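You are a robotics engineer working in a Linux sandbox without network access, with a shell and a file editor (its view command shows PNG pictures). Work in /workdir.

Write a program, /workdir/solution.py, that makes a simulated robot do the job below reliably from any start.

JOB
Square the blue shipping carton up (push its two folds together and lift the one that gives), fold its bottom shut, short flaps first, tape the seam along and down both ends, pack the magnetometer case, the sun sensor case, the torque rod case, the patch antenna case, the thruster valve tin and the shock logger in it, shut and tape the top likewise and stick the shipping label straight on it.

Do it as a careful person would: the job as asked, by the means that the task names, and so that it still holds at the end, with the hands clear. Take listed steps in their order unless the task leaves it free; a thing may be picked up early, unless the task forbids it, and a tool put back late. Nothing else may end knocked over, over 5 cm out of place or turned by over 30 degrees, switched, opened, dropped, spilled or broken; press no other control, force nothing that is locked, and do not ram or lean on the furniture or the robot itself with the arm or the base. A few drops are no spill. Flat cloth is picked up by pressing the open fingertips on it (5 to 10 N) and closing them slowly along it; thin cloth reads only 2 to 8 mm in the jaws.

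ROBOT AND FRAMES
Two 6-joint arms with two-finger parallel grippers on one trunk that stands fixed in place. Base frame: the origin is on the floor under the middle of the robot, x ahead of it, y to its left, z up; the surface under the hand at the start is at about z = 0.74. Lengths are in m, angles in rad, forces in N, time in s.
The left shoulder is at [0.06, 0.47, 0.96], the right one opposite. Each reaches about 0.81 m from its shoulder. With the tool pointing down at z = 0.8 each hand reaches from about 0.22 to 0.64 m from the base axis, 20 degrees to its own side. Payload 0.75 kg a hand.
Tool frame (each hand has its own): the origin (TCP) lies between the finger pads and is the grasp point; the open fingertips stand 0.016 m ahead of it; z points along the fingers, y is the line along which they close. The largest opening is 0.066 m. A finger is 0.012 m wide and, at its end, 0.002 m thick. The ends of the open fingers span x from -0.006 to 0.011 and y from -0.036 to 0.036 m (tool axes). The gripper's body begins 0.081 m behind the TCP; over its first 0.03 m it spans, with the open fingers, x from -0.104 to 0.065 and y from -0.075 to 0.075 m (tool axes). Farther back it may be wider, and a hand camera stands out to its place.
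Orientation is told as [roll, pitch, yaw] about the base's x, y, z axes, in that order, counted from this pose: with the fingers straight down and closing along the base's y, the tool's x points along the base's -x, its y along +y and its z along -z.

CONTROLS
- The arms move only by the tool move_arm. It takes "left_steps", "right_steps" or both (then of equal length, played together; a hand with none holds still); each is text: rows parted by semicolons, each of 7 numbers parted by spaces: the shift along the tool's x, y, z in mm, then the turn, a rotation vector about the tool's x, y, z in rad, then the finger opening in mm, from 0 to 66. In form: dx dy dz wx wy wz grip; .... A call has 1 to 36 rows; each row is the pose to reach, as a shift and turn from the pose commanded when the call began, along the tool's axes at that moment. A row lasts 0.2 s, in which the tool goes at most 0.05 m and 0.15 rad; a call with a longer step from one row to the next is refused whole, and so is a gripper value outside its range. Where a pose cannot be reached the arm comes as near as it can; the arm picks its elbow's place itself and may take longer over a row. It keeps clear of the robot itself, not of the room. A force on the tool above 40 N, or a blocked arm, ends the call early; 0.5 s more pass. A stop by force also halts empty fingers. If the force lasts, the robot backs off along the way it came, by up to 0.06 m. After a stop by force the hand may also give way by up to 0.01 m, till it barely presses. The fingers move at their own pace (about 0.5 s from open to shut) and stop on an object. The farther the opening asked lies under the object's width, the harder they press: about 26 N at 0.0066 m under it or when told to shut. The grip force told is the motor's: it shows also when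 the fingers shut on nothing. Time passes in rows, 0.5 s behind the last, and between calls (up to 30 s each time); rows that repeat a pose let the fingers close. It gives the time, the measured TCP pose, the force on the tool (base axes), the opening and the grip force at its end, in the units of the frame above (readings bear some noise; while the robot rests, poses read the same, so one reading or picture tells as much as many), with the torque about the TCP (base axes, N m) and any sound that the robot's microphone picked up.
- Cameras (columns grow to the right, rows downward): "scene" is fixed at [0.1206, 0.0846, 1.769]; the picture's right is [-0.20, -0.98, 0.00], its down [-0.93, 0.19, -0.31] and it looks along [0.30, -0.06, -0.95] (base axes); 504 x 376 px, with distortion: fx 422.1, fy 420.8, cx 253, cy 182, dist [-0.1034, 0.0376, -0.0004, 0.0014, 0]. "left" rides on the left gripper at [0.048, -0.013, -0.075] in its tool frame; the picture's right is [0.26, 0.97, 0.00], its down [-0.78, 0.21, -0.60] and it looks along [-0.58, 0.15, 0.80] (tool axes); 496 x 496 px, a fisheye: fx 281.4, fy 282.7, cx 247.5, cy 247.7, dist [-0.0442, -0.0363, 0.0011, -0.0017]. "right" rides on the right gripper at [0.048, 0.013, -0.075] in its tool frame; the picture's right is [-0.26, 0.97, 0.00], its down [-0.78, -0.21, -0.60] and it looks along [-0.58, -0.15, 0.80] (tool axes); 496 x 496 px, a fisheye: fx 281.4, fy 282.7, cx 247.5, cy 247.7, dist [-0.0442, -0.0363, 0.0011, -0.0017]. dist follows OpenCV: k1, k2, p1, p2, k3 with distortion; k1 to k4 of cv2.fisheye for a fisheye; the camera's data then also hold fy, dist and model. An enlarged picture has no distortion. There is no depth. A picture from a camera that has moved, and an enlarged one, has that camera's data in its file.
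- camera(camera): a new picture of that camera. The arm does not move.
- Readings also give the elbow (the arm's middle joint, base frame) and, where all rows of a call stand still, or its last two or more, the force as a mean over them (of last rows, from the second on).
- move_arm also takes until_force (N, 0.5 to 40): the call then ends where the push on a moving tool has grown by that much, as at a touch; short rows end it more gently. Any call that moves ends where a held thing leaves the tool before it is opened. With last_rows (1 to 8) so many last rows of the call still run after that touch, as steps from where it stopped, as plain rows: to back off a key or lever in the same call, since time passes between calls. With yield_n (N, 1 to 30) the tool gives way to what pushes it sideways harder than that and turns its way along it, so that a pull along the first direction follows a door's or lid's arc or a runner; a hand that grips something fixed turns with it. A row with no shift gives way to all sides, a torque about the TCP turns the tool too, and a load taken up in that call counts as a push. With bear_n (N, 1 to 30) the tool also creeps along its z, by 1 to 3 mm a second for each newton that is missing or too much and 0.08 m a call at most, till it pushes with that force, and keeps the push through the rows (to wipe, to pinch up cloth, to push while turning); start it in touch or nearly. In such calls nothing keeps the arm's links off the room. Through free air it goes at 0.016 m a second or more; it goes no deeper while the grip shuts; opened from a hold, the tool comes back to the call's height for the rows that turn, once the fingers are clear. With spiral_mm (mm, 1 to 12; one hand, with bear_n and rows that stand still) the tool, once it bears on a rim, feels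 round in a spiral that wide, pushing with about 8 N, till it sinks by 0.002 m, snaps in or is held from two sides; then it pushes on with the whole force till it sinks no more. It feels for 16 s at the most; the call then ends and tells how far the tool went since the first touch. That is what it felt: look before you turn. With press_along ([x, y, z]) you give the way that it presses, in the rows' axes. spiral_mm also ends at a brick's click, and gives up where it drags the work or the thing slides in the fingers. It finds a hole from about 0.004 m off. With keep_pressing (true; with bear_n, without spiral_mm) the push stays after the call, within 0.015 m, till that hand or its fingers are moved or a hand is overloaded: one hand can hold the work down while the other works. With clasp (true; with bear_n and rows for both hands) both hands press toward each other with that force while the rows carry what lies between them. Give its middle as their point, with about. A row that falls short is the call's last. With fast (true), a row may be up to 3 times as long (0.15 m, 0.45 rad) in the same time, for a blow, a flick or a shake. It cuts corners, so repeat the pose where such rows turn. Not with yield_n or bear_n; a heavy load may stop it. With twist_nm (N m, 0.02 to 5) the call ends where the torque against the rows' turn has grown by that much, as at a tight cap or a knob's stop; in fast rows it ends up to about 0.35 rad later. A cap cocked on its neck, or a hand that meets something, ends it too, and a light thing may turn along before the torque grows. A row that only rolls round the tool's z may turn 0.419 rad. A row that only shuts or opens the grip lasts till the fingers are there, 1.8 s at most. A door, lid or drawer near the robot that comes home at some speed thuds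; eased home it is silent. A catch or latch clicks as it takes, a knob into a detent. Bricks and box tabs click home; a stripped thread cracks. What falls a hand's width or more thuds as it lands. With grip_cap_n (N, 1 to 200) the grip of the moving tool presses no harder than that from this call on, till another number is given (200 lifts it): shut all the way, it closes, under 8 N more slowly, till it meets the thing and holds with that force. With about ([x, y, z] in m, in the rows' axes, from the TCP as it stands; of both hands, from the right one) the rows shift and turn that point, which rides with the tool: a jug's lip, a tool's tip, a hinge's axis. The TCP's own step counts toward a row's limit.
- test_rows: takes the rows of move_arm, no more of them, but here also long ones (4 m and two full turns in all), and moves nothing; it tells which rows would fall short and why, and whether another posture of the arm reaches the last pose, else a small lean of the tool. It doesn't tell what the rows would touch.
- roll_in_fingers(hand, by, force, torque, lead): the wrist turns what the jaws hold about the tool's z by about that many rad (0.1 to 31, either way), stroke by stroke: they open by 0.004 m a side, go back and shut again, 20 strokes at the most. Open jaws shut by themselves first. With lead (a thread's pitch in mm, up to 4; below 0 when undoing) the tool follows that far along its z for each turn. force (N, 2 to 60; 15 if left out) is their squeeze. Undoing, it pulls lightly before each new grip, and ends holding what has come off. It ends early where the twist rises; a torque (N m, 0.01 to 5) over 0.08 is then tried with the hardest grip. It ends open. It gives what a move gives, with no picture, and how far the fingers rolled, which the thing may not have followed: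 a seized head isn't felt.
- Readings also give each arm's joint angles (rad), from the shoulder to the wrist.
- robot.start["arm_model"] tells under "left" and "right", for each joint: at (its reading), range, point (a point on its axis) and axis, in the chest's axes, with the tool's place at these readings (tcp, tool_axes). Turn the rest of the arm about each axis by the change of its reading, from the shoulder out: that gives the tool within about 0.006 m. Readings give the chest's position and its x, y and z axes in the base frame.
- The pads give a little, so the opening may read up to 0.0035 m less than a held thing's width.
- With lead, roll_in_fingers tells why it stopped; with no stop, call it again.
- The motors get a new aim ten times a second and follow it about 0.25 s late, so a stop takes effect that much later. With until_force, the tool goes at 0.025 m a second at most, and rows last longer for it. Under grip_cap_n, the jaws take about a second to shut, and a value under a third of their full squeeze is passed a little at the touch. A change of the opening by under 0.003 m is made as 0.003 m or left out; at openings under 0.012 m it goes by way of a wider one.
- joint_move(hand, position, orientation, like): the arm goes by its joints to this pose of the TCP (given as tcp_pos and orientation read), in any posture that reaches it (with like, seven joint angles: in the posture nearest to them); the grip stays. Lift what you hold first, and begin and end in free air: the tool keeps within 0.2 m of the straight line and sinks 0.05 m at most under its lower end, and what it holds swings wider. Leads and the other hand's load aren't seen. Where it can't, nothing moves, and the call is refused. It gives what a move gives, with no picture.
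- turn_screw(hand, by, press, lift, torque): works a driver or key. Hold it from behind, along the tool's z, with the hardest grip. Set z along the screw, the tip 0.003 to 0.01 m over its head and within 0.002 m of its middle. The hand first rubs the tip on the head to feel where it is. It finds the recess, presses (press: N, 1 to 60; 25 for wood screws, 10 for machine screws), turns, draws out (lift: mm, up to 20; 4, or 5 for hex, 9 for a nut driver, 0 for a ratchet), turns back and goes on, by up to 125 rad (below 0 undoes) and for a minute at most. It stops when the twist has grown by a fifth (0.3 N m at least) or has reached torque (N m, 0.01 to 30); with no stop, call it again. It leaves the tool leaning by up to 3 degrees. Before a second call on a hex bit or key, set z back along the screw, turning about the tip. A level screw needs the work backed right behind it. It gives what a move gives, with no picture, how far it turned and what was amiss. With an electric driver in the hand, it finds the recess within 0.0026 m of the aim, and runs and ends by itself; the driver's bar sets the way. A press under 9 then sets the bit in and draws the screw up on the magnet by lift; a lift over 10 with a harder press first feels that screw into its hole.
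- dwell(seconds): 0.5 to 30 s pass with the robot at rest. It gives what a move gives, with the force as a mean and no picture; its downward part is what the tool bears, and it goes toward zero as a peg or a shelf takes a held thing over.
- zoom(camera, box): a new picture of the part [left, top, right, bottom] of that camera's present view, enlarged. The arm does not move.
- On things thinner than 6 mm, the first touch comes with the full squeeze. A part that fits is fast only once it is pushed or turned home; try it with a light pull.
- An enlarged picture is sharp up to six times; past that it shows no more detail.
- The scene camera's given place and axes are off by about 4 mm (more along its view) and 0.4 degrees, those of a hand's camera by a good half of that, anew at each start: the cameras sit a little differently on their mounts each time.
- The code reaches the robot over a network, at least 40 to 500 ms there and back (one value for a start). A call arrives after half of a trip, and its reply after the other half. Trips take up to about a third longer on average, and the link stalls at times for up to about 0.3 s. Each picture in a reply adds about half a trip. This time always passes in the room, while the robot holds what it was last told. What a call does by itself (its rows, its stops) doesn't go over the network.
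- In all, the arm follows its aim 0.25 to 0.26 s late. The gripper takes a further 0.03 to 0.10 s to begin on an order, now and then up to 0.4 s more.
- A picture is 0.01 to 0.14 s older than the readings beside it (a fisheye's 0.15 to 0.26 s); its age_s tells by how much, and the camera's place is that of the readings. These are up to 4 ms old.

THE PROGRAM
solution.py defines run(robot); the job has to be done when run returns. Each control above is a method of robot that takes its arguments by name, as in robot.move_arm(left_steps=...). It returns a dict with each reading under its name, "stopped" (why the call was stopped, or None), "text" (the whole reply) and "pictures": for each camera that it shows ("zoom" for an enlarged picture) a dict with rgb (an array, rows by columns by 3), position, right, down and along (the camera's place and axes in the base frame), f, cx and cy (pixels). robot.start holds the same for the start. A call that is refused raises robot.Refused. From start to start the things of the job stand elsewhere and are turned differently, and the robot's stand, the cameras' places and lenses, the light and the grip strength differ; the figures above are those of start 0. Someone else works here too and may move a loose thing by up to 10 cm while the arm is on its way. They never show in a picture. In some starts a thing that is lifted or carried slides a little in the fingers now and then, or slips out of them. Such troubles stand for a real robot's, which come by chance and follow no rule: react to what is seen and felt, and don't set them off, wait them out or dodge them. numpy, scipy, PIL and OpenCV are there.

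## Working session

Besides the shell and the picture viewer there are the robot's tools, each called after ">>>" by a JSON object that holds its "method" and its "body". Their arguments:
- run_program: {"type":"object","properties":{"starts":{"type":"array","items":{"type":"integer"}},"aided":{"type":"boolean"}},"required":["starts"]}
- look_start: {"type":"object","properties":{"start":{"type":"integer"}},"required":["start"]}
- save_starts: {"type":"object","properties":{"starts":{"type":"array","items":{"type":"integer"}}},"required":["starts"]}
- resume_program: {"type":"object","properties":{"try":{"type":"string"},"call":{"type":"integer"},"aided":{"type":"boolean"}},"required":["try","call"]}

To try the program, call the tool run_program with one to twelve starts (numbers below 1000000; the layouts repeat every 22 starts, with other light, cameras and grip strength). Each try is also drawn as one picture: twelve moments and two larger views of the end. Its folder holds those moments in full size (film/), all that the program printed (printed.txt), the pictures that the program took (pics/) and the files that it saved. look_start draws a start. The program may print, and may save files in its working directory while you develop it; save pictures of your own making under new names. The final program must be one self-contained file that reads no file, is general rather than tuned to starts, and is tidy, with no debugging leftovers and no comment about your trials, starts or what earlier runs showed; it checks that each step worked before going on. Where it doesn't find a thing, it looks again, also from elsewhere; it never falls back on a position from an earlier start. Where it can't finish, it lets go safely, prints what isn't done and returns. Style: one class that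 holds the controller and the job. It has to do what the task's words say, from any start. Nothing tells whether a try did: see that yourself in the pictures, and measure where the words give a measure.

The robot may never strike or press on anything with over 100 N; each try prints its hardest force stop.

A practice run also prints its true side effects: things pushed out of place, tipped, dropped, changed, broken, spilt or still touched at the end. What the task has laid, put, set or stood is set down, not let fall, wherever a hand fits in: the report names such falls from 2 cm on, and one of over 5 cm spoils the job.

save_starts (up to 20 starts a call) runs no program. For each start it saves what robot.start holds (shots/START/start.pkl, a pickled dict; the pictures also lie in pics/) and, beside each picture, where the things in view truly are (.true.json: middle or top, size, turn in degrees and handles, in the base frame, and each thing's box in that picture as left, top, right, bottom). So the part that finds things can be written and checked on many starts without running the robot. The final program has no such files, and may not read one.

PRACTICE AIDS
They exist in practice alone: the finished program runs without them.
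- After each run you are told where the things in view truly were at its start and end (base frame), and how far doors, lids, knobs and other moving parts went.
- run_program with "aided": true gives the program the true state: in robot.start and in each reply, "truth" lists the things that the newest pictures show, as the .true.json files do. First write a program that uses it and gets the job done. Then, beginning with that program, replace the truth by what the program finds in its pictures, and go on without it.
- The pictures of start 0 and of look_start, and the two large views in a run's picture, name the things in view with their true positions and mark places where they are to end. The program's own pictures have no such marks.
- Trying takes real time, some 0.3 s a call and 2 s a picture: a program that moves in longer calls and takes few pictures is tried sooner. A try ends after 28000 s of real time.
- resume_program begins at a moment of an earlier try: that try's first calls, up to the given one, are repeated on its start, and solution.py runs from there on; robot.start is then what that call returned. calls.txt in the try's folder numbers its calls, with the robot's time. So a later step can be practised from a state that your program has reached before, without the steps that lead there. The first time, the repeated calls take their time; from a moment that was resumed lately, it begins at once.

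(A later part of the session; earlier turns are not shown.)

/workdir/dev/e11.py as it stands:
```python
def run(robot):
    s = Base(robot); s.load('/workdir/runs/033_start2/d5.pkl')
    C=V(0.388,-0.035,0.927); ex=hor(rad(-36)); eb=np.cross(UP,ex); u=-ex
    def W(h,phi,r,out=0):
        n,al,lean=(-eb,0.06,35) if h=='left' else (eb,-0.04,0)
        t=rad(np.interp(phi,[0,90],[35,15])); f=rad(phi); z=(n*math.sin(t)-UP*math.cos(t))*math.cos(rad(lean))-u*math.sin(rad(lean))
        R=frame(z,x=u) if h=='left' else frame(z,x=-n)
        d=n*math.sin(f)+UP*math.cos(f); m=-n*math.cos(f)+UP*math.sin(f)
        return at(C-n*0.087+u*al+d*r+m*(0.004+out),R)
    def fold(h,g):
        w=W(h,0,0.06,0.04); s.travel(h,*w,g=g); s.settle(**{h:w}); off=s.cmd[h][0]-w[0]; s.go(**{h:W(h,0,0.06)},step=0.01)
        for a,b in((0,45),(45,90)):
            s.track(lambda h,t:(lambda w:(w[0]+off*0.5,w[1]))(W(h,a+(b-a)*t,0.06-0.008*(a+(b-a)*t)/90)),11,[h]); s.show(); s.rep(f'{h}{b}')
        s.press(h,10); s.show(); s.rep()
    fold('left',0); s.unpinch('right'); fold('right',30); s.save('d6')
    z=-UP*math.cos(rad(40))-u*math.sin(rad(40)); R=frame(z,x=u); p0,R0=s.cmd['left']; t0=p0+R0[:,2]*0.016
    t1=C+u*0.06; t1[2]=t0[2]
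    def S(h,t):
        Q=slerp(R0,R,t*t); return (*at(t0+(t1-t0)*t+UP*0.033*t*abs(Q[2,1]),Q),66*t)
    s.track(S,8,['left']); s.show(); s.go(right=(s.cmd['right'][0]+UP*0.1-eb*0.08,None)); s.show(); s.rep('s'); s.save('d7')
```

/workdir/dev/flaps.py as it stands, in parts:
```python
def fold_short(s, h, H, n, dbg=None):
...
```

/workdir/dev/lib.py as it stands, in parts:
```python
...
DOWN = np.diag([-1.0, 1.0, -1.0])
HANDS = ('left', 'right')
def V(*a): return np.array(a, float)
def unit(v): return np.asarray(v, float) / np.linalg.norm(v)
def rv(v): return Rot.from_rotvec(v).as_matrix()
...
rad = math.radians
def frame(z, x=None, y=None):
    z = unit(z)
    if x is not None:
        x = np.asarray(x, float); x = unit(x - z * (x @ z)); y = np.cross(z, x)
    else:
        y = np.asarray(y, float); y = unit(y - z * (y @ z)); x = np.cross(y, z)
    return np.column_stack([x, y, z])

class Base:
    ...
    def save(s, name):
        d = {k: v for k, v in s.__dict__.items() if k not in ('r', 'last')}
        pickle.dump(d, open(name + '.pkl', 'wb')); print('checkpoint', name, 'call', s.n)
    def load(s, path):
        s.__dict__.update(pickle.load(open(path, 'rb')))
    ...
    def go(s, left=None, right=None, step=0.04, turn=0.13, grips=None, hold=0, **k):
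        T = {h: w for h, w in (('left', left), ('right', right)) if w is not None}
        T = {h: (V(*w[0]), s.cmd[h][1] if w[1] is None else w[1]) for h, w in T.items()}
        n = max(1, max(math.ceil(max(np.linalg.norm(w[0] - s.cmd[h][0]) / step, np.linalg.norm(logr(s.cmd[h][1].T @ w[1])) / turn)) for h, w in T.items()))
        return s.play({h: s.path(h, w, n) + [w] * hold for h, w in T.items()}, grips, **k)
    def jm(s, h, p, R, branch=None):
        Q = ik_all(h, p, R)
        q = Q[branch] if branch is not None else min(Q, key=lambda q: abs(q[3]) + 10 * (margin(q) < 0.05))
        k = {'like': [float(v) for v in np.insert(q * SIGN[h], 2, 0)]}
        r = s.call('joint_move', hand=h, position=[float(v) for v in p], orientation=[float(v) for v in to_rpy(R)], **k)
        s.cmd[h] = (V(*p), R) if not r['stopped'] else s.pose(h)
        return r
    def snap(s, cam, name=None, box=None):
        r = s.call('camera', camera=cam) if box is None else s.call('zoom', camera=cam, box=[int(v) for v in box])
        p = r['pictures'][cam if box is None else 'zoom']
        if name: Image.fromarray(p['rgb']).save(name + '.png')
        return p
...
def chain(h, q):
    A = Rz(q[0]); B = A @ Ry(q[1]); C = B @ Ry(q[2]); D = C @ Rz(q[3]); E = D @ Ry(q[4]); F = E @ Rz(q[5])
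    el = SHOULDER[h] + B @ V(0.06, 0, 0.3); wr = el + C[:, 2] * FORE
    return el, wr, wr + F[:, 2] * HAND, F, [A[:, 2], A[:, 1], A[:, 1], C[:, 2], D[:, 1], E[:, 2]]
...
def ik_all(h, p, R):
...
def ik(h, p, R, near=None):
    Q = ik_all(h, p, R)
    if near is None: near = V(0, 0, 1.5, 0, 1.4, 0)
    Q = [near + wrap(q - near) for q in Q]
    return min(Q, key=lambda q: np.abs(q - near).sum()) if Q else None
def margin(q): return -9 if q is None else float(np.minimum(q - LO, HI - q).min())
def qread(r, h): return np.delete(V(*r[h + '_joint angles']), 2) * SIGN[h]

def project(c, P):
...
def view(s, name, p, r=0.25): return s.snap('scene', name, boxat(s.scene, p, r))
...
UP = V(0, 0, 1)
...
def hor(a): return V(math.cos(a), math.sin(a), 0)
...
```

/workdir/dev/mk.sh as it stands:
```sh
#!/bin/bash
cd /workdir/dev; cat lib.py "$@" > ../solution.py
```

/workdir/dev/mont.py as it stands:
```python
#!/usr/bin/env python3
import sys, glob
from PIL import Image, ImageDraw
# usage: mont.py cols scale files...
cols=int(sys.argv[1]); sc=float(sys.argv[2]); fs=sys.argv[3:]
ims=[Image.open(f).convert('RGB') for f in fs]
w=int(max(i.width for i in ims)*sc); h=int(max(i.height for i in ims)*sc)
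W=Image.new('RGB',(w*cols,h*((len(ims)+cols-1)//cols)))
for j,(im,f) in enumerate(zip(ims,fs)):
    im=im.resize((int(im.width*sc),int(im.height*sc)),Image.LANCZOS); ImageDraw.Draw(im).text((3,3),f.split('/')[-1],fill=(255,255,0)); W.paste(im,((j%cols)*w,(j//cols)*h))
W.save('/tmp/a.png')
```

```bash
cd /workdir/dev; python3 - <<'E'
s=open('e11.py').read()
s=s.replace("    fold('left',0); s.unpinch","    s.fold_short('left',C-ex*0.122-UP*0.004-ex*0.007-UP*0.003,ex,'b'); s.save('d5')\n    fold('left',0); s.unpinch")
open('e12.py','w').write(s)
E
./mk.sh flaps.py e12.py; ./dry.py 2 /workdir/runs/033_start2/d5.pkl | tail -3
```

```text
50 carton [0.337, -0.105, 0.876] -36.0 90 lw=90 rw=90 bw=90 ltf=-0 rbf=91 lbf=84 bbf=-1 btf=1 rtf=0 fbf=2 ftf=1
checkpoint d7 call 175
dry ok 50.199999999999996
```

>>> {"method": "resume_program", "body": {"try": "033_start2", "call": 138, "aided": true}}

```text
start 2: the program ran to its end; ended at 290 s after 43 calls; force stops 0; side effects: ship carton back bottom is still touched; picture: runs/035_start2/film.png
truly, at the start (base frame, m): blue shipping carton middle [0.418, 0.073, 0.742], turned -103.0 degrees; magnetometer case middle [0.372, 0.307, 0.754], turned 64.0 degrees; blue shipping carton inside top [0.374, 0.083, 0.828], turned -103.0 degrees; sun sensor case middle [0.615, 0.26, 0.753], turned -177.0 degrees; torque rod case middle [0.668, 0.43, 0.754], turned -19.0 degrees; patch antenna case middle [0.534, 0.288, 0.751], turned 175.0 degrees; thruster valve tin middle [0.454, 0.323, 0.756], turned -95.0 degrees; shock logger middle [0.411, 0.509, 0.75], turned -163.0 degrees; shipping label middle [0.696, -0.345, 0.815], turned -66.0 degrees; blue shipping carton back bottom flap middle [0.288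, -0.072, 0.752], turned to 0.0 degrees (shut 90.0, open 0.0); blue shipping carton back wall middle [0.38, -0.093, 0.752], turned to 178.0 degrees (shut 90.0, open 0.0); blue shipping carton front bottom flap middle [0.326, 0.094, 0.742], turned to 0.0 degrees (shut 90.0, open 0.0); blue shipping carton left bottom flap middle [0.338, 0.127, 0.749], turned to 0.0 degrees (shut 90.0, open 0.0); blue shipping carton back top flap middle [0.471, -0.114, 0.752], turned to 0.0 degrees (shut 90.0, open 0.0); blue shipping carton left wall middle [0.426, 0.107, 0.749], turned to 2.0 degrees (shut 90.0, open 0.0); blue shipping carton front top flap middle [0.509, 0.052, 0.742], turned to 0.0 degrees (shut 90.0, open 0.0)
truly, at the end (base frame, m): blue shipping carton middle [0.381, -0.187, 0.876], turned 7.0 degrees; magnetometer case middle [0.372, 0.307, 0.754], turned 64.0 degrees; blue shipping carton inside top [0.37, -0.101, 0.921], turned 7.0 degrees; sun sensor case middle [0.615, 0.26, 0.753], turned -177.0 degrees; torque rod case middle [0.668, 0.43, 0.754], turned -19.0 degrees; patch antenna case middle [0.534, 0.288, 0.751], turned 175.0 degrees; thruster valve tin middle [0.454, 0.323, 0.756], turned -95.0 degrees; shock logger middle [0.411, 0.509, 0.75], turned -163.0 degrees; shipping label middle [0.696, -0.345, 0.815], turned -66.0 degrees; blue shipping carton back bottom flap middle [0.367, -0.022, 0.97], turned to 10.3 degrees (shut 90.0, open 0.0); blue shipping carton front bottom flap middle [0.377, -0.154, 0.954], turned to 51.1 degrees (shut 90.0, open 0.0); blue shipping carton back wall middle [0.366, -0.014, 0.876], turned to 92.3 degrees (shut 90.0, open 0.0); blue shipping carton left bottom flap middle [0.295, -0.112, 0.921], turned to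 92.5 degrees (shut 90.0, open 0.0); blue shipping carton right bottom flap middle [0.451, -0.089, 0.922], turned to 91.7 degrees (shut 90.0, open 0.0); blue shipping carton back top flap middle [0.366, -0.012, 0.783], turned to -3.0 degrees (shut 90.0, open 0.0); blue shipping carton left wall middle [0.252, -0.115, 0.876], turned to 87.7 degrees (shut 90.0, open 0.0)
truly, parts that move: blue shipping carton back bottom flap turns from 90 (shut) to 0 (open) degrees: 0 at the start, -1.1 to 20.7 on the way, 10.3 at the end; blue shipping carton back wall turns from 90 (shut) to 0 (open) degrees: 178 at the start, 87.9 to 178 on the way, 92.3 at the end; blue shipping carton front bottom flap turns from 90 (shut) to 0 (open) degrees: 0 at the start, 0 to 90.4 on the way, 51.1 at the end; blue shipping carton left bottom flap turns from 90 (shut) to 0 (open) degrees: 0 at the start, 0 to 156.1 on the way, 92.5 at the end; blue shipping carton back top flap turns from 90 (shut) to 0 (open) degrees: 0 at the start, -3 to 0.4 on the way, -3 at the end; blue shipping carton left wall turns from 90 (shut) to 0 (open) degrees: 2 at the start, 2 to 92.1 on the way, 87.7 at the end; blue shipping carton front top flap turns from 90 (shut) to 0 (open) degrees: 0 at the start, -0.6 to 0 on the way, -0.6 at the end; blue shipping carton right bottom flap turns from 90 (shut) to 0 (open) degrees: 91.4 at the start, 91.2 to 93.5 on the way, 91.7 at the end
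 g66.0 | r [ 0.376 -0.127  1.014] e[ 0  1 10] F[ 0  1 18] g2.4
238 carton [0.337, -0.105, 0.876] -36.0 90 lw=90 rw=90 bw=90 ltf=-0 rbf=91 lbf=130 bbf=-1 btf=1 rtf=0 fbf=2 ftf=1
[147] t=240.0  | l [0.286 0.04  0.896] e[1 2 0] F[1 2 5] g26.7 | r [ 0.375 -0.127  1.014] e[ 0  2 10] F[ 1  0 18] g2.4
240 carton [0.337, -0.105, 0.876] -36.0 90 lw=92 rw=90 bw=88 ltf=-0 rbf=91 lbf=156 bbf=-1 btf=1 rtf=0 fbf=2 ftf=1
249 carton [0.337, -0.105, 0.876] -36.0 90 lw=92 rw=90 bw=88 ltf=-0 rbf=91 lbf=153 bbf=-1 btf=1 rtf=0 fbf=2 ftf=1
253 carton [0.337, -0.105, 0.876] -36.0 90 lw=92 rw=92 bw=88 ltf=-0 rbf=91 lbf=93 bbf=-1 btf=1 rtf=0 fbf=1 ftf=1
checkpoint d5 call 153
[161] t=265.5  | l [0.374 0.061 0.986] e[ 9 10  0] F[ 1 10  4] g0.0 | r [ 0.374 -0.128  1.013] e[-1  0  9] F[-3 -4 15] g2.7
266 carton [0.333, -0.11, 0.876] -34.0 90 lw=90 rw=90 bw=90 ltf=-0 rbf=91 lbf=93 bbf=17 btf=1 rtf=0 fbf=5 ftf=-1
[163] t=268.7  | l [0.372 0.049 0.957] e[18 13  8] F[ 5 13 12] g0.0 | r [ 0.373 -0.13   1.01 ] e[-2 -1  6] F[-4 -5 14] g4.2
269 carton [0.325, -0.123, 0.876] -32.0 90 lw=88 rw=88 bw=92 ltf=-0 rbf=91 lbf=93 bbf=20 btf=1 rtf=0 fbf=13 ftf=-1
[165] t=269.9  | l [0.372 0.049 0.955] e[18 12  8] F[ 4 11 11] g0.0 | r [ 0.373 -0.13   1.01 ] e[-2 -2  6] F[-4 -6 14] g4.3
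270 carton [0.325, -0.123, 0.875] -32.0 90 lw=88 rw=88 bw=92 ltf=-0 rbf=91 lbf=93 bbf=19 btf=1 rtf=0 fbf=14 ftf=-1
[173] t=281.1  | l [0.36  0.043 0.942] e[ 6  6 -5] F[1 6 4] g0.0 | r [ 0.389 -0.114  0.978] e[ 2 -9 -6] F[ -6 -10   1] g29.9
281 carton [0.38, -0.142, 0.876] -11.0 90 lw=90 rw=90 bw=90 ltf=-0 rbf=91 lbf=92 bbf=8 btf=0 rtf=0 fbf=52 ftf=-1
[175] t=284.3  | l [0.36  0.043 0.942] e[ 6  6 -5] F[1 5 2] g0.0 | r [ 0.399 -0.096  0.949] e[ 2 -6  2] F[ -5 -10   8] g30.2
284 carton [0.385, -0.143, 0.876] -11.0 90 lw=92 rw=92 bw=88 ltf=-0 rbf=91 lbf=92 bbf=8 btf=0 rtf=0 fbf=90 ftf=-1
[177] t=285.4  | l [0.36  0.043 0.941] e[ 6  6 -5] F[2 8 4] g0.0 | r [ 0.4   -0.094  0.949] e[ 2 -4 10] F[-3 -6 16] g30.1
285 carton [0.385, -0.142, 0.876] -11.0 90 lw=92 rw=92 bw=88 ltf=-0 rbf=91 lbf=92 bbf=8 btf=0 rtf=0 fbf=90 ftf=-1
checkpoint d6 call 178
[179] t=287.9  | l [0.345 0.021 0.942] e[14 15 -4] F[ 2 16  4] g64.2 | r [ 0.404 -0.097  0.948] e[ 7 -7  9] F[ 2 -7 14] g29.6
[180] t=289.4  | l [0.331 0.01  0.942] e[ 0  4 -4] F[-2  6  1] g65.7 | r [ 0.353 -0.153  1.024] e[  2   2 -15] F[4 4 2] g30.2
289 carton [0.381, -0.187, 0.876] 7.0 90 lw=88 rw=91 bw=92 ltf=-0 rbf=92 lbf=92 bbf=10 btf=-3 rtf=0 fbf=51 ftf=-1
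checkpoint d7 call 181
```

```bash
cd /workdir; dev/mont.py 2 1.3 runs/035_start2/left45.png runs/035_start2/left90.png runs/035_start2/right45.png runs/035_start2/right90.png; ls runs/035_start2/film
```

```text
00_224s.png
01_224s.png
02_238s.png
03_238s.png
04_252s.png
05_252s.png
06_266s.png
07_266s.png
08_281s.png
09_281s.png
10_290s.png
11_290s.png
```

View /tmp/a.png

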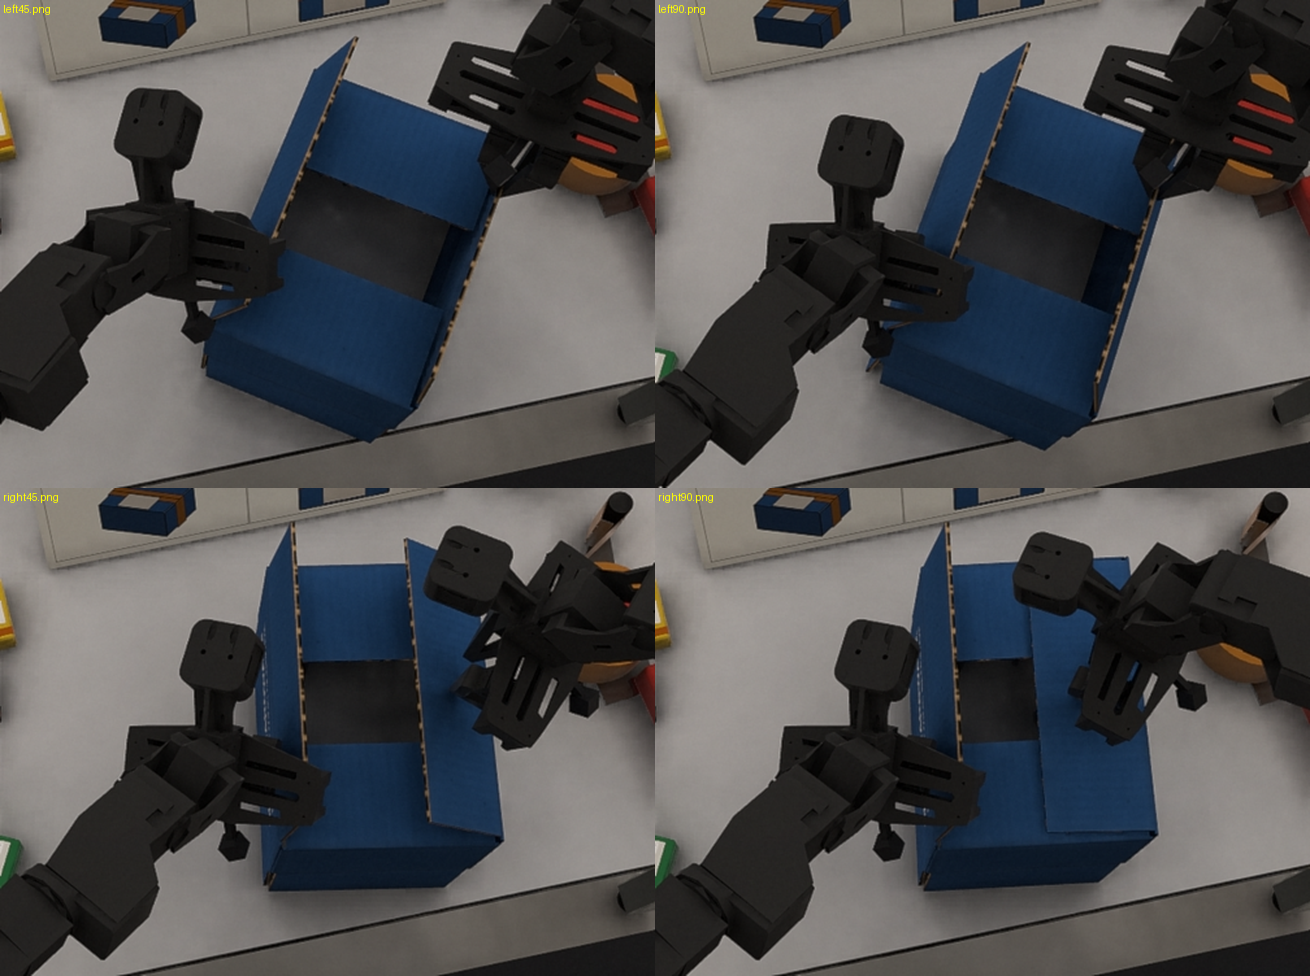

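```bash
cd /workdir/dev; cat > e13.py <<'E'
def run(robot):
    s = Base(robot); rng = np.random.default_rng(1); t = s.truth['carton']; ex = hor(rad(t['yaw'])); ey = np.cross(UP, ex); C = V(*t['centre'])
    O = np.array([C + ex * a + ey * b for a in np.linspace(-0.12, 0.29, 6) for b in (-0.135, 0, 0.135)])
    data = [dict(cam='scene', pic=s.scene)]
    park = {'left': (V(0.3, 0.55, 1.1), DOWN), 'right': (V(0.3, -0.55, 1.1), DOWN)}
    for h in HANDS: s.jm(h, *park[h])
    data.append(dict(cam='scene', pic=s.view('z', C + ex * 0.085, 0.27)))
    for h in HANDS:
        W = []
        while len(W) < 16:
            p = V(rng.uniform(0.22, 0.55), rng.uniform(-0.3, 0.3), rng.uniform(0.93, 1.12)); a = rng.uniform(0, 6.28); tl = rad(rng.uniform(0, 70))
            R = frame(hor(a) * math.sin(tl) - UP * math.cos(tl), x=hor(rng.uniform(0, 6.28))); Q = ik_all(h, p, R)
            if not Q: continue
            q = min(Q, key=lambda q: abs(q[3]))
            if margin(q) < 0.15 or chain(h, q)[1][0] > 0.6: continue
            g = 1 if h == 'right' else -1
            c = dict(position=p + R @ V(0.048, 0.013 * g, -0.075), right=R @ unit([-0.26 * g, 0.966, 0]), down=R @ unit([-0.776, -0.208 * g, -0.595]), along=R @ unit([-0.575, -0.154 * g, 0.803]), f=281.4, cx=247.5, cy=247.7, dist=[-0.0442, -0.0363, 0, 0], model='fisheye')
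            u = project(c, O); ok = (np.hypot(*(u - 248).T) < 235) & (u[:, 1] < 290) & ((O - c['position']) @ c['along'] > 0.1)
            if ok.mean() > 0.7: W.append((p, R, q))
        q = qread(s.last, h); k = 0
        while W:
            i = min(range(len(W)), key=lambda i: np.abs(W[i][2] - q).sum()); p, R, q = W.pop(i)
            try: s.jm(h, p, R)
            except robot.Refused as e: print('refused', str(e)[:80]); continue
            for d in ([0] if k % 4 else [0, 1, -1]):
                if d: s.go(**{h: (p + d * V(0.02, 0.02, 0.02), R @ rv(d * V(0.1, 0.1, 0.1)))}) if margin(ik(h, p + d * V(0.02, 0.02, 0.02), R @ rv(d * V(0.1, 0.1, 0.1)), q)) > 0.05 else None; s.go(**{h: (p, R)})
                pic = s.snap(h); data.append(dict(cam=h, pic=pic, r={k: v for k, v in s.last.items() if k not in ('pictures', 'truth')}, cmd=s.cmd[h]))
            k += 1
        s.jm(h, *park[h])
    pickle.dump((data, t), open('cal.pkl', 'wb')); print(len(data))
E
./mk.sh e13.py; ./dry.py 2 | tail -3;  ./dry.py 5 | tail -3
```

```text
50
dry ok 33.90000000000002
50
dry ok 35.20000000000002
```

>>> {"method": "run_program", "body": {"starts": [2,5,9], "aided": true}}

```text
start 2: the program ran to its end; ended at 104 s after 116 calls; force stops 0; side effects: none; picture: runs/036_start2/film.png
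truly, at the start (base frame, m): blue shipping carton middle [0.418, 0.073, 0.742], turned -103.0 degrees; magnetometer case middle [0.372, 0.307, 0.754], turned 64.0 degrees; blue shipping carton inside top [0.374, 0.083, 0.828], turned -103.0 degrees; sun sensor case middle [0.615, 0.26, 0.753], turned -177.0 degrees; torque rod case middle [0.668, 0.43, 0.754], turned -19.0 degrees; patch antenna case middle [0.534, 0.288, 0.751], turned 175.0 degrees; thruster valve tin middle [0.454, 0.323, 0.756], turned -95.0 degrees; shock logger middle [0.411, 0.509, 0.75], turned -163.0 degrees; shipping label middle [0.696, -0.345, 0.815], turned -66.0 degrees; blue shipping carton back bottom flap middle [0.288, -0.072, 0.752], turned to 0.0 degrees (shut 90.0, open 0.0); blue shipping carton back wall middle [0.38, -0.093, 0.752], turned to 178.0 degrees (shut 90.0, open 0.0); blue shipping carton front bottom flap middle [0.326, 0.094, 0.742], turned to 0.0 degrees (shut 90.0, open 0.0); blue shipping carton left bottom flap middle [0.338, 0.127, 0.749], turned to 0.0 degrees (shut 90.0, open 0.0); blue shipping carton back top flap middle [0.471, -0.114, 0.752], turned to 0.0 degrees (shut 90.0, open 0.0); blue shipping carton left wall middle [0.426, 0.107, 0.749], turned to 2.0 degrees (shut 90.0, open 0.0); blue shipping carton front top flap middle [0.509, 0.052, 0.742], turned to 0.0 degrees (shut 90.0, open 0.0)
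truly, at the end (base frame, m): blue shipping carton middle [0.418, 0.073, 0.742], turned -103.0 degrees; magnetometer case middle [0.372, 0.307, 0.754], turned 64.0 degrees; blue shipping carton inside top [0.374, 0.083, 0.828], turned -103.0 degrees; sun sensor case middle [0.615, 0.26, 0.753], turned -177.0 degrees; torque rod case middle [0.668, 0.43, 0.754], turned -19.0 degrees; patch antenna case middle [0.534, 0.288, 0.751], turned 175.0 degrees; thruster valve tin middle [0.454, 0.323, 0.756], turned -95.0 degrees; shock logger middle [0.411, 0.509, 0.75], turned -163.0 degrees; shipping label middle [0.696, -0.345, 0.815], turned -66.0 degrees; red tape gun middle [0.442, -0.338, 0.769], turned 5.0 degrees
truly, parts that move: blue shipping carton back bottom flap turns from 90 (shut) to 0 (open) degrees: 0 at the start, 0 to 0 on the way, 0 at the end; blue shipping carton back wall turns from 90 (shut) to 0 (open) degrees: 178 at the start, 178 to 178 on the way, 178 at the end; blue shipping carton front bottom flap turns from 90 (shut) to 0 (open) degrees: 0 at the start, 0 to 0 on the way, 0 at the end; blue shipping carton left bottom flap turns from 90 (shut) to 0 (open) degrees: 0 at the start, 0 to 0 on the way, 0 at the end; blue shipping carton back top flap turns from 90 (shut) to 0 (open) degrees: 0 at the start, 0 to 0 on the way, 0 at the end; blue shipping carton left wall turns from 90 (shut) to 0 (open) degrees: 2 at the start, 2 to 2 on the way, 2 at the end; blue shipping carton front top flap turns from 90 (shut) to 0 (open) degrees: 0 at the start, 0 to 0 on the way, 0 at the end; blue shipping carton left top flap turns from 90 (shut) to 0 (open) degrees: 0 at the start, 0 to 0 on the way, 0 at the end
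50

start 5: the program ran to its end; ended at 104 s after 117 calls; force stops 0; side effects: none; picture: runs/036_start5/film.png
truly, at the start (base frame, m): blue shipping carton middle [0.358, 0.023, 0.742], turned -89.0 degrees; magnetometer case middle [0.479, 0.206, 0.754], turned -82.0 degrees; blue shipping carton inside top [0.314, 0.022, 0.828], turned -89.0 degrees; sun sensor case middle [0.447, 0.36, 0.753], turned 106.0 degrees; torque rod case middle [0.589, 0.177, 0.754], turned -20.0 degrees; patch antenna case middle [0.486, 0.456, 0.751], turned 139.0 degrees; thruster valve tin middle [0.39, 0.237, 0.756], turned 4.0 degrees; shock logger middle [0.347, 0.336, 0.75], turned 145.0 degrees; shipping label middle [0.727, -0.324, 0.815], turned -91.0 degrees; blue shipping carton back wall middle [0.362, -0.147, 0.752], turned to 178.0 degrees (shut 90.0, open 0.0); blue shipping carton back bottom flap middle [0.268, -0.149, 0.752], turned to 0.0 degrees (shut 90.0, open 0.0); blue shipping carton left wall middle [0.357, 0.058, 0.749], turned to 2.0 degrees (shut 90.0, open 0.0); blue shipping carton front bottom flap middle [0.264, 0.021, 0.742], turned to 0.0 degrees (shut 90.0, open 0.0); blue shipping carton back top flap middle [0.456, -0.145, 0.752], turned to 0.0 degrees (shut 90.0, open 0.0); blue shipping carton left bottom flap middle [0.267, 0.056, 0.749], turned to 0.0 degrees (shut 90.0, open 0.0); blue shipping carton front top flap middle [0.452, 0.025, 0.742], turned to 0.0 degrees (shut 90.0, open 0.0)
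truly, at the end (base frame, m): blue shipping carton middle [0.358, 0.023, 0.742], turned -89.0 degrees; magnetometer case middle [0.479, 0.206, 0.754], turned -82.0 degrees; blue shipping carton inside top [0.314, 0.022, 0.828], turned -89.0 degrees; sun sensor case middle [0.447, 0.36, 0.753], turned 106.0 degrees; torque rod case middle [0.589, 0.177, 0.754], turned -20.0 degrees; patch antenna case middle [0.486, 0.456, 0.751], turned 139.0 degrees; thruster valve tin middle [0.39, 0.237, 0.756], turned 4.0 degrees; shock logger middle [0.347, 0.336, 0.75], turned 145.0 degrees; shipping label middle [0.727, -0.324, 0.815], turned -91.0 degrees; red tape gun middle [0.456, -0.417, 0.769], turned -11.0 degrees
truly, parts that move: blue shipping carton back wall turns from 90 (shut) to 0 (open) degrees: 178 at the start, 178 to 178 on the way, 178 at the end; blue shipping carton back bottom flap turns from 90 (shut) to 0 (open) degrees: 0 at the start, 0 to 0 on the way, 0 at the end; blue shipping carton left wall turns from 90 (shut) to 0 (open) degrees: 2 at the start, 2 to 2 on the way, 2 at the end; blue shipping carton front bottom flap turns from 90 (shut) to 0 (open) degrees: 0 at the start, 0 to 0 on the way, 0 at the end; blue shipping carton back top flap turns from 90 (shut) to 0 (open) degrees: 0 at the start, 0 to 0 on the way, 0 at the end; blue shipping carton left bottom flap turns from 90 (shut) to 0 (open) degrees: 0 at the start, 0 to 0 on the way, 0 at the end; blue shipping carton front top flap turns from 90 (shut) to 0 (open) degrees: 0 at the start, 0 to 0 on the way, 0 at the end; blue shipping carton left top flap turns from 90 (shut) to 0 (open) degrees: 0 at the start, 0 to 0 on the way, 0 at the end
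50

start 9: the program ran to its end; ended at 118 s after 117 calls; force stops 0; side effects: none; picture: runs/036_start9/film.png
truly, at the start (base frame, m): blue shipping carton middle [0.349, -0.078, 0.742], turned -73.0 degrees; magnetometer case middle [0.572, -0.044, 0.754], turned -29.0 degrees; blue shipping carton inside top [0.306, -0.091, 0.828], turned -73.0 degrees; sun sensor case middle [0.438, 0.152, 0.753], turned 23.0 degrees; torque rod case middle [0.387, 0.322, 0.754], turned -88.0 degrees; patch antenna case middle [0.525, 0.33, 0.751], turned 83.0 degrees; thruster valve tin middle [0.591, 0.186, 0.756], turned 72.0 degrees; shock logger middle [0.433, 0.23, 0.75], turned 7.0 degrees; shipping label middle [0.687, -0.4, 0.815], turned -109.0 degrees; blue shipping carton left bottom flap middle [0.252, -0.07, 0.749], turned to 0.0 degrees (shut 90.0, open 0.0); blue shipping carton front bottom flap middle [0.259, -0.105, 0.742], turned to 0.0 degrees (shut 90.0, open 0.0); blue shipping carton left wall middle [0.338, -0.044, 0.749], turned to 2.0 degrees (shut 90.0, open 0.0); blue shipping carton left top flap middle [0.425, -0.019, 0.749], turned to 0.0 degrees (shut 90.0, open 0.0); blue shipping carton back bottom flap middle [0.307, -0.268, 0.752], turned to 0.0 degrees (shut 90.0, open 0.0); blue shipping carton front top flap middle [0.438, -0.051, 0.742], turned to 0.0 degrees (shut 90.0, open 0.0); blue shipping carton back wall middle [0.397, -0.241, 0.752], turned to 178.0 degrees (shut 90.0, open 0.0)
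truly, at the end (base frame, m): magnetometer case middle [0.572, -0.044, 0.754], turned -29.0 degrees; blue shipping carton inside top [0.306, -0.091, 0.828], turned -73.0 degrees; sun sensor case middle [0.438, 0.152, 0.753], turned 23.0 degrees; torque rod case middle [0.387, 0.322, 0.754], turned -88.0 degrees; patch antenna case middle [0.525, 0.33, 0.751], turned 83.0 degrees; thruster valve tin middle [0.591, 0.186, 0.756], turned 72.0 degrees; shock logger middle [0.433, 0.23, 0.75], turned 7.0 degrees; shipping label middle [0.687, -0.4, 0.815], turned -109.0 degrees; red tape gun middle [0.439, -0.477, 0.769], turned 14.0 degrees; blue shipping carton right bottom flap middle [0.321, -0.3, 0.745], turned to -0.0 degrees (shut 90.0, open 0.0); blue shipping carton back bottom flap middle [0.307, -0.268, 0.752], turned to 0.0 degrees (shut 90.0, open 0.0)
truly, parts that move: blue shipping carton left bottom flap turns from 90 (shut) to 0 (open) degrees: 0 at the start, 0 to 0 on the way, 0 at the end; blue shipping carton front bottom flap turns from 90 (shut) to 0 (open) degrees: 0 at the start, 0 to 0 on the way, 0 at the end; blue shipping carton left wall turns from 90 (shut) to 0 (open) degrees: 2 at the start, 2 to 2 on the way, 2 at the end; blue shipping carton left top flap turns from 90 (shut) to 0 (open) degrees: 0 at the start, 0 to 0 on the way, 0 at the end; blue shipping carton back bottom flap turns from 90 (shut) to 0 (open) degrees: 0 at the start, 0 to 0 on the way, 0 at the end; blue shipping carton front top flap turns from 90 (shut) to 0 (open) degrees: 0 at the start, 0 to 0 on the way, 0 at the end; blue shipping carton back wall turns from 90 (shut) to 0 (open) degrees: 178 at the start, 178 to 178 on the way, 178 at the end; blue shipping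 carton back top flap turns from 90 (shut) to 0 (open) degrees: 0 at the start, 0 to 0 on the way, 0 at the end
50
```

```bash
cd /workdir; python3 - <<'E'
import json,pickle
import glob
seen={}
for f in glob.glob('shots/*/pics/*.true.json'):
    t=json.load(open(f)); t=t['things'] if isinstance(t,dict) else t
    for k in t:
        if 'carton' in k['name'] and '/5/' in f: seen[k['name']]=k
        elif 'carton' in k['name']: seen.setdefault(k['name'],k)
for k,v in seen.items(): print({a:b for a,b in v.items() if a not in('box',)})
d,t=pickle.load(open('runs/036_start5/cal.pkl','rb'))
from PIL import Image
import numpy as np
ims=[d[i]['pic']['rgb'] for i in (2,6,12,20,28,40)]
Image.fromarray(np.vstack([np.hstack(ims[:3]),np.hstack(ims[3:])])).save('/tmp/a.png')
print({k:v for k,v in d[2]['pic'].items() if k!='rgb'}); print({k:v for k,v in d[1]['pic'].items() if k!='rgb'},d[1]['pic']['rgb'].shape)
E
```

```text
{'name': 'blue shipping carton inside', 'top': [0.314, 0.022, 0.828], 'size': [0.228, 0.158], 'yaw': -89.0}
{'name': 'blue shipping carton back bottom flap', 'centre': [0.268, -0.149, 0.752], 'handles': [[0.234, -0.188, 0.752]], 'moves': 'turns', 'axis': [0.02, -1.0, 0.0], 'pivot': [0.311, -0.148, 0.752], 'now': 0.0, 'shut_open': [90.0, 0.0]}
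{'name': 'blue shipping carton front bottom flap', 'centre': [0.264, 0.021, 0.742], 'handles': [[0.229, 0.059, 0.742]], 'moves': 'turns', 'axis': [-0.02, 1.0, 0.0], 'pivot': [0.308, 0.022, 0.742], 'now': 0.0, 'shut_open': [90.0, 0.0]}
{'name': 'blue shipping carton left bottom flap', 'centre': [0.267, 0.056, 0.749], 'handles': [[0.233, 0.028, 0.75]], 'moves': 'turns', 'axis': [0.02, -1.0, 0.03], 'pivot': [0.311, 0.057, 0.749], 'now': 0.0, 'shut_open': [90.0, 0.0]}
{'name': 'blue shipping carton back wall', 'centre': [0.362, -0.147, 0.752], 'moves': 'turns', 'axis': [-1.0, -0.02, 0.0], 'pivot': [0.364, -0.267, 0.75], 'now': 178.0, 'shut_open': [90.0, 0.0]}
{'name': 'blue shipping carton left wall', 'centre': [0.357, 0.058, 0.749], 'moves': 'turns', 'axis': [-1.0, -0.02, 0.0], 'pivot': [0.359, -0.027, 0.75], 'now': 2.0, 'shut_open': [90.0, 0.0]}
{'name': 'blue shipping carton left top flap', 'centre': [0.56, 0.04, 0.749], 'handles': [[0.595, 0.04, 0.749]], 'moves': 'turns', 'axis': [0.0, 1.0, -0.03], 'pivot': [0.517, 0.04, 0.749], 'now': 0.0, 'shut_open': [90.0, 0.0]}
{'name': 'blue shipping carton back top flap', 'centre': [0.456, -0.145, 0.752], 'handles': [[0.49, -0.144, 0.752]], 'moves': 'turns', 'axis': [-0.02, 1.0, 0.0], 'pivot': [0.412, -0.146, 0.752], 'now': 0.0, 'shut_open': [90.0, 0.0]}
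{'name': 'blue shipping carton front top flap', 'centre': [0.452, 0.025, 0.742], 'handles': [[0.487, 0.026, 0.742]], 'moves': 'turns', 'axis': [0.02, -1.0, 0.0], 'pivot': [0.409, 0.024, 0.742], 'now': 0.0, 'shut_open': [90.0, 0.0]}
{'name': 'blue shipping carton', 'centre': [0.358, 0.023, 0.742], 'size': [0.24, 0.101, 0.004], 'yaw': -89.0, 'tilt': 0, 'foot_top_z': [0.74, 0.743]}
{'position': array([0.2329, 0.3034, 1.0205]), 'right': array([ 0.5453,  0.7827, -0.2997]), 'down': array([ 0.6642, -0.1854,  0.7242]), 'along': array([ 0.5113, -0.594 , -0.621 ]), 'f': 281.4, 'cx': 247.5, 'cy': 247.7, 'fy': 282.7, 'dist': array([-0.0442, -0.0363,  0.0011, -0.0017]), 'model': 'fisheye', 'age_s': 0.206}
{'position': array([0.176 , 0.3385, 1.8051]), 'right': array([-0.7827, -0.6225,  0.    ]), 'down': array([-0.5713,  0.7183, -0.3971]), 'along': array([ 0.2472, -0.3108, -0.9178]), 'f': 780.4, 'cx': 178.1, 'cy': 168.0, 'age_s': 0.077} (376, 504, 3)
```

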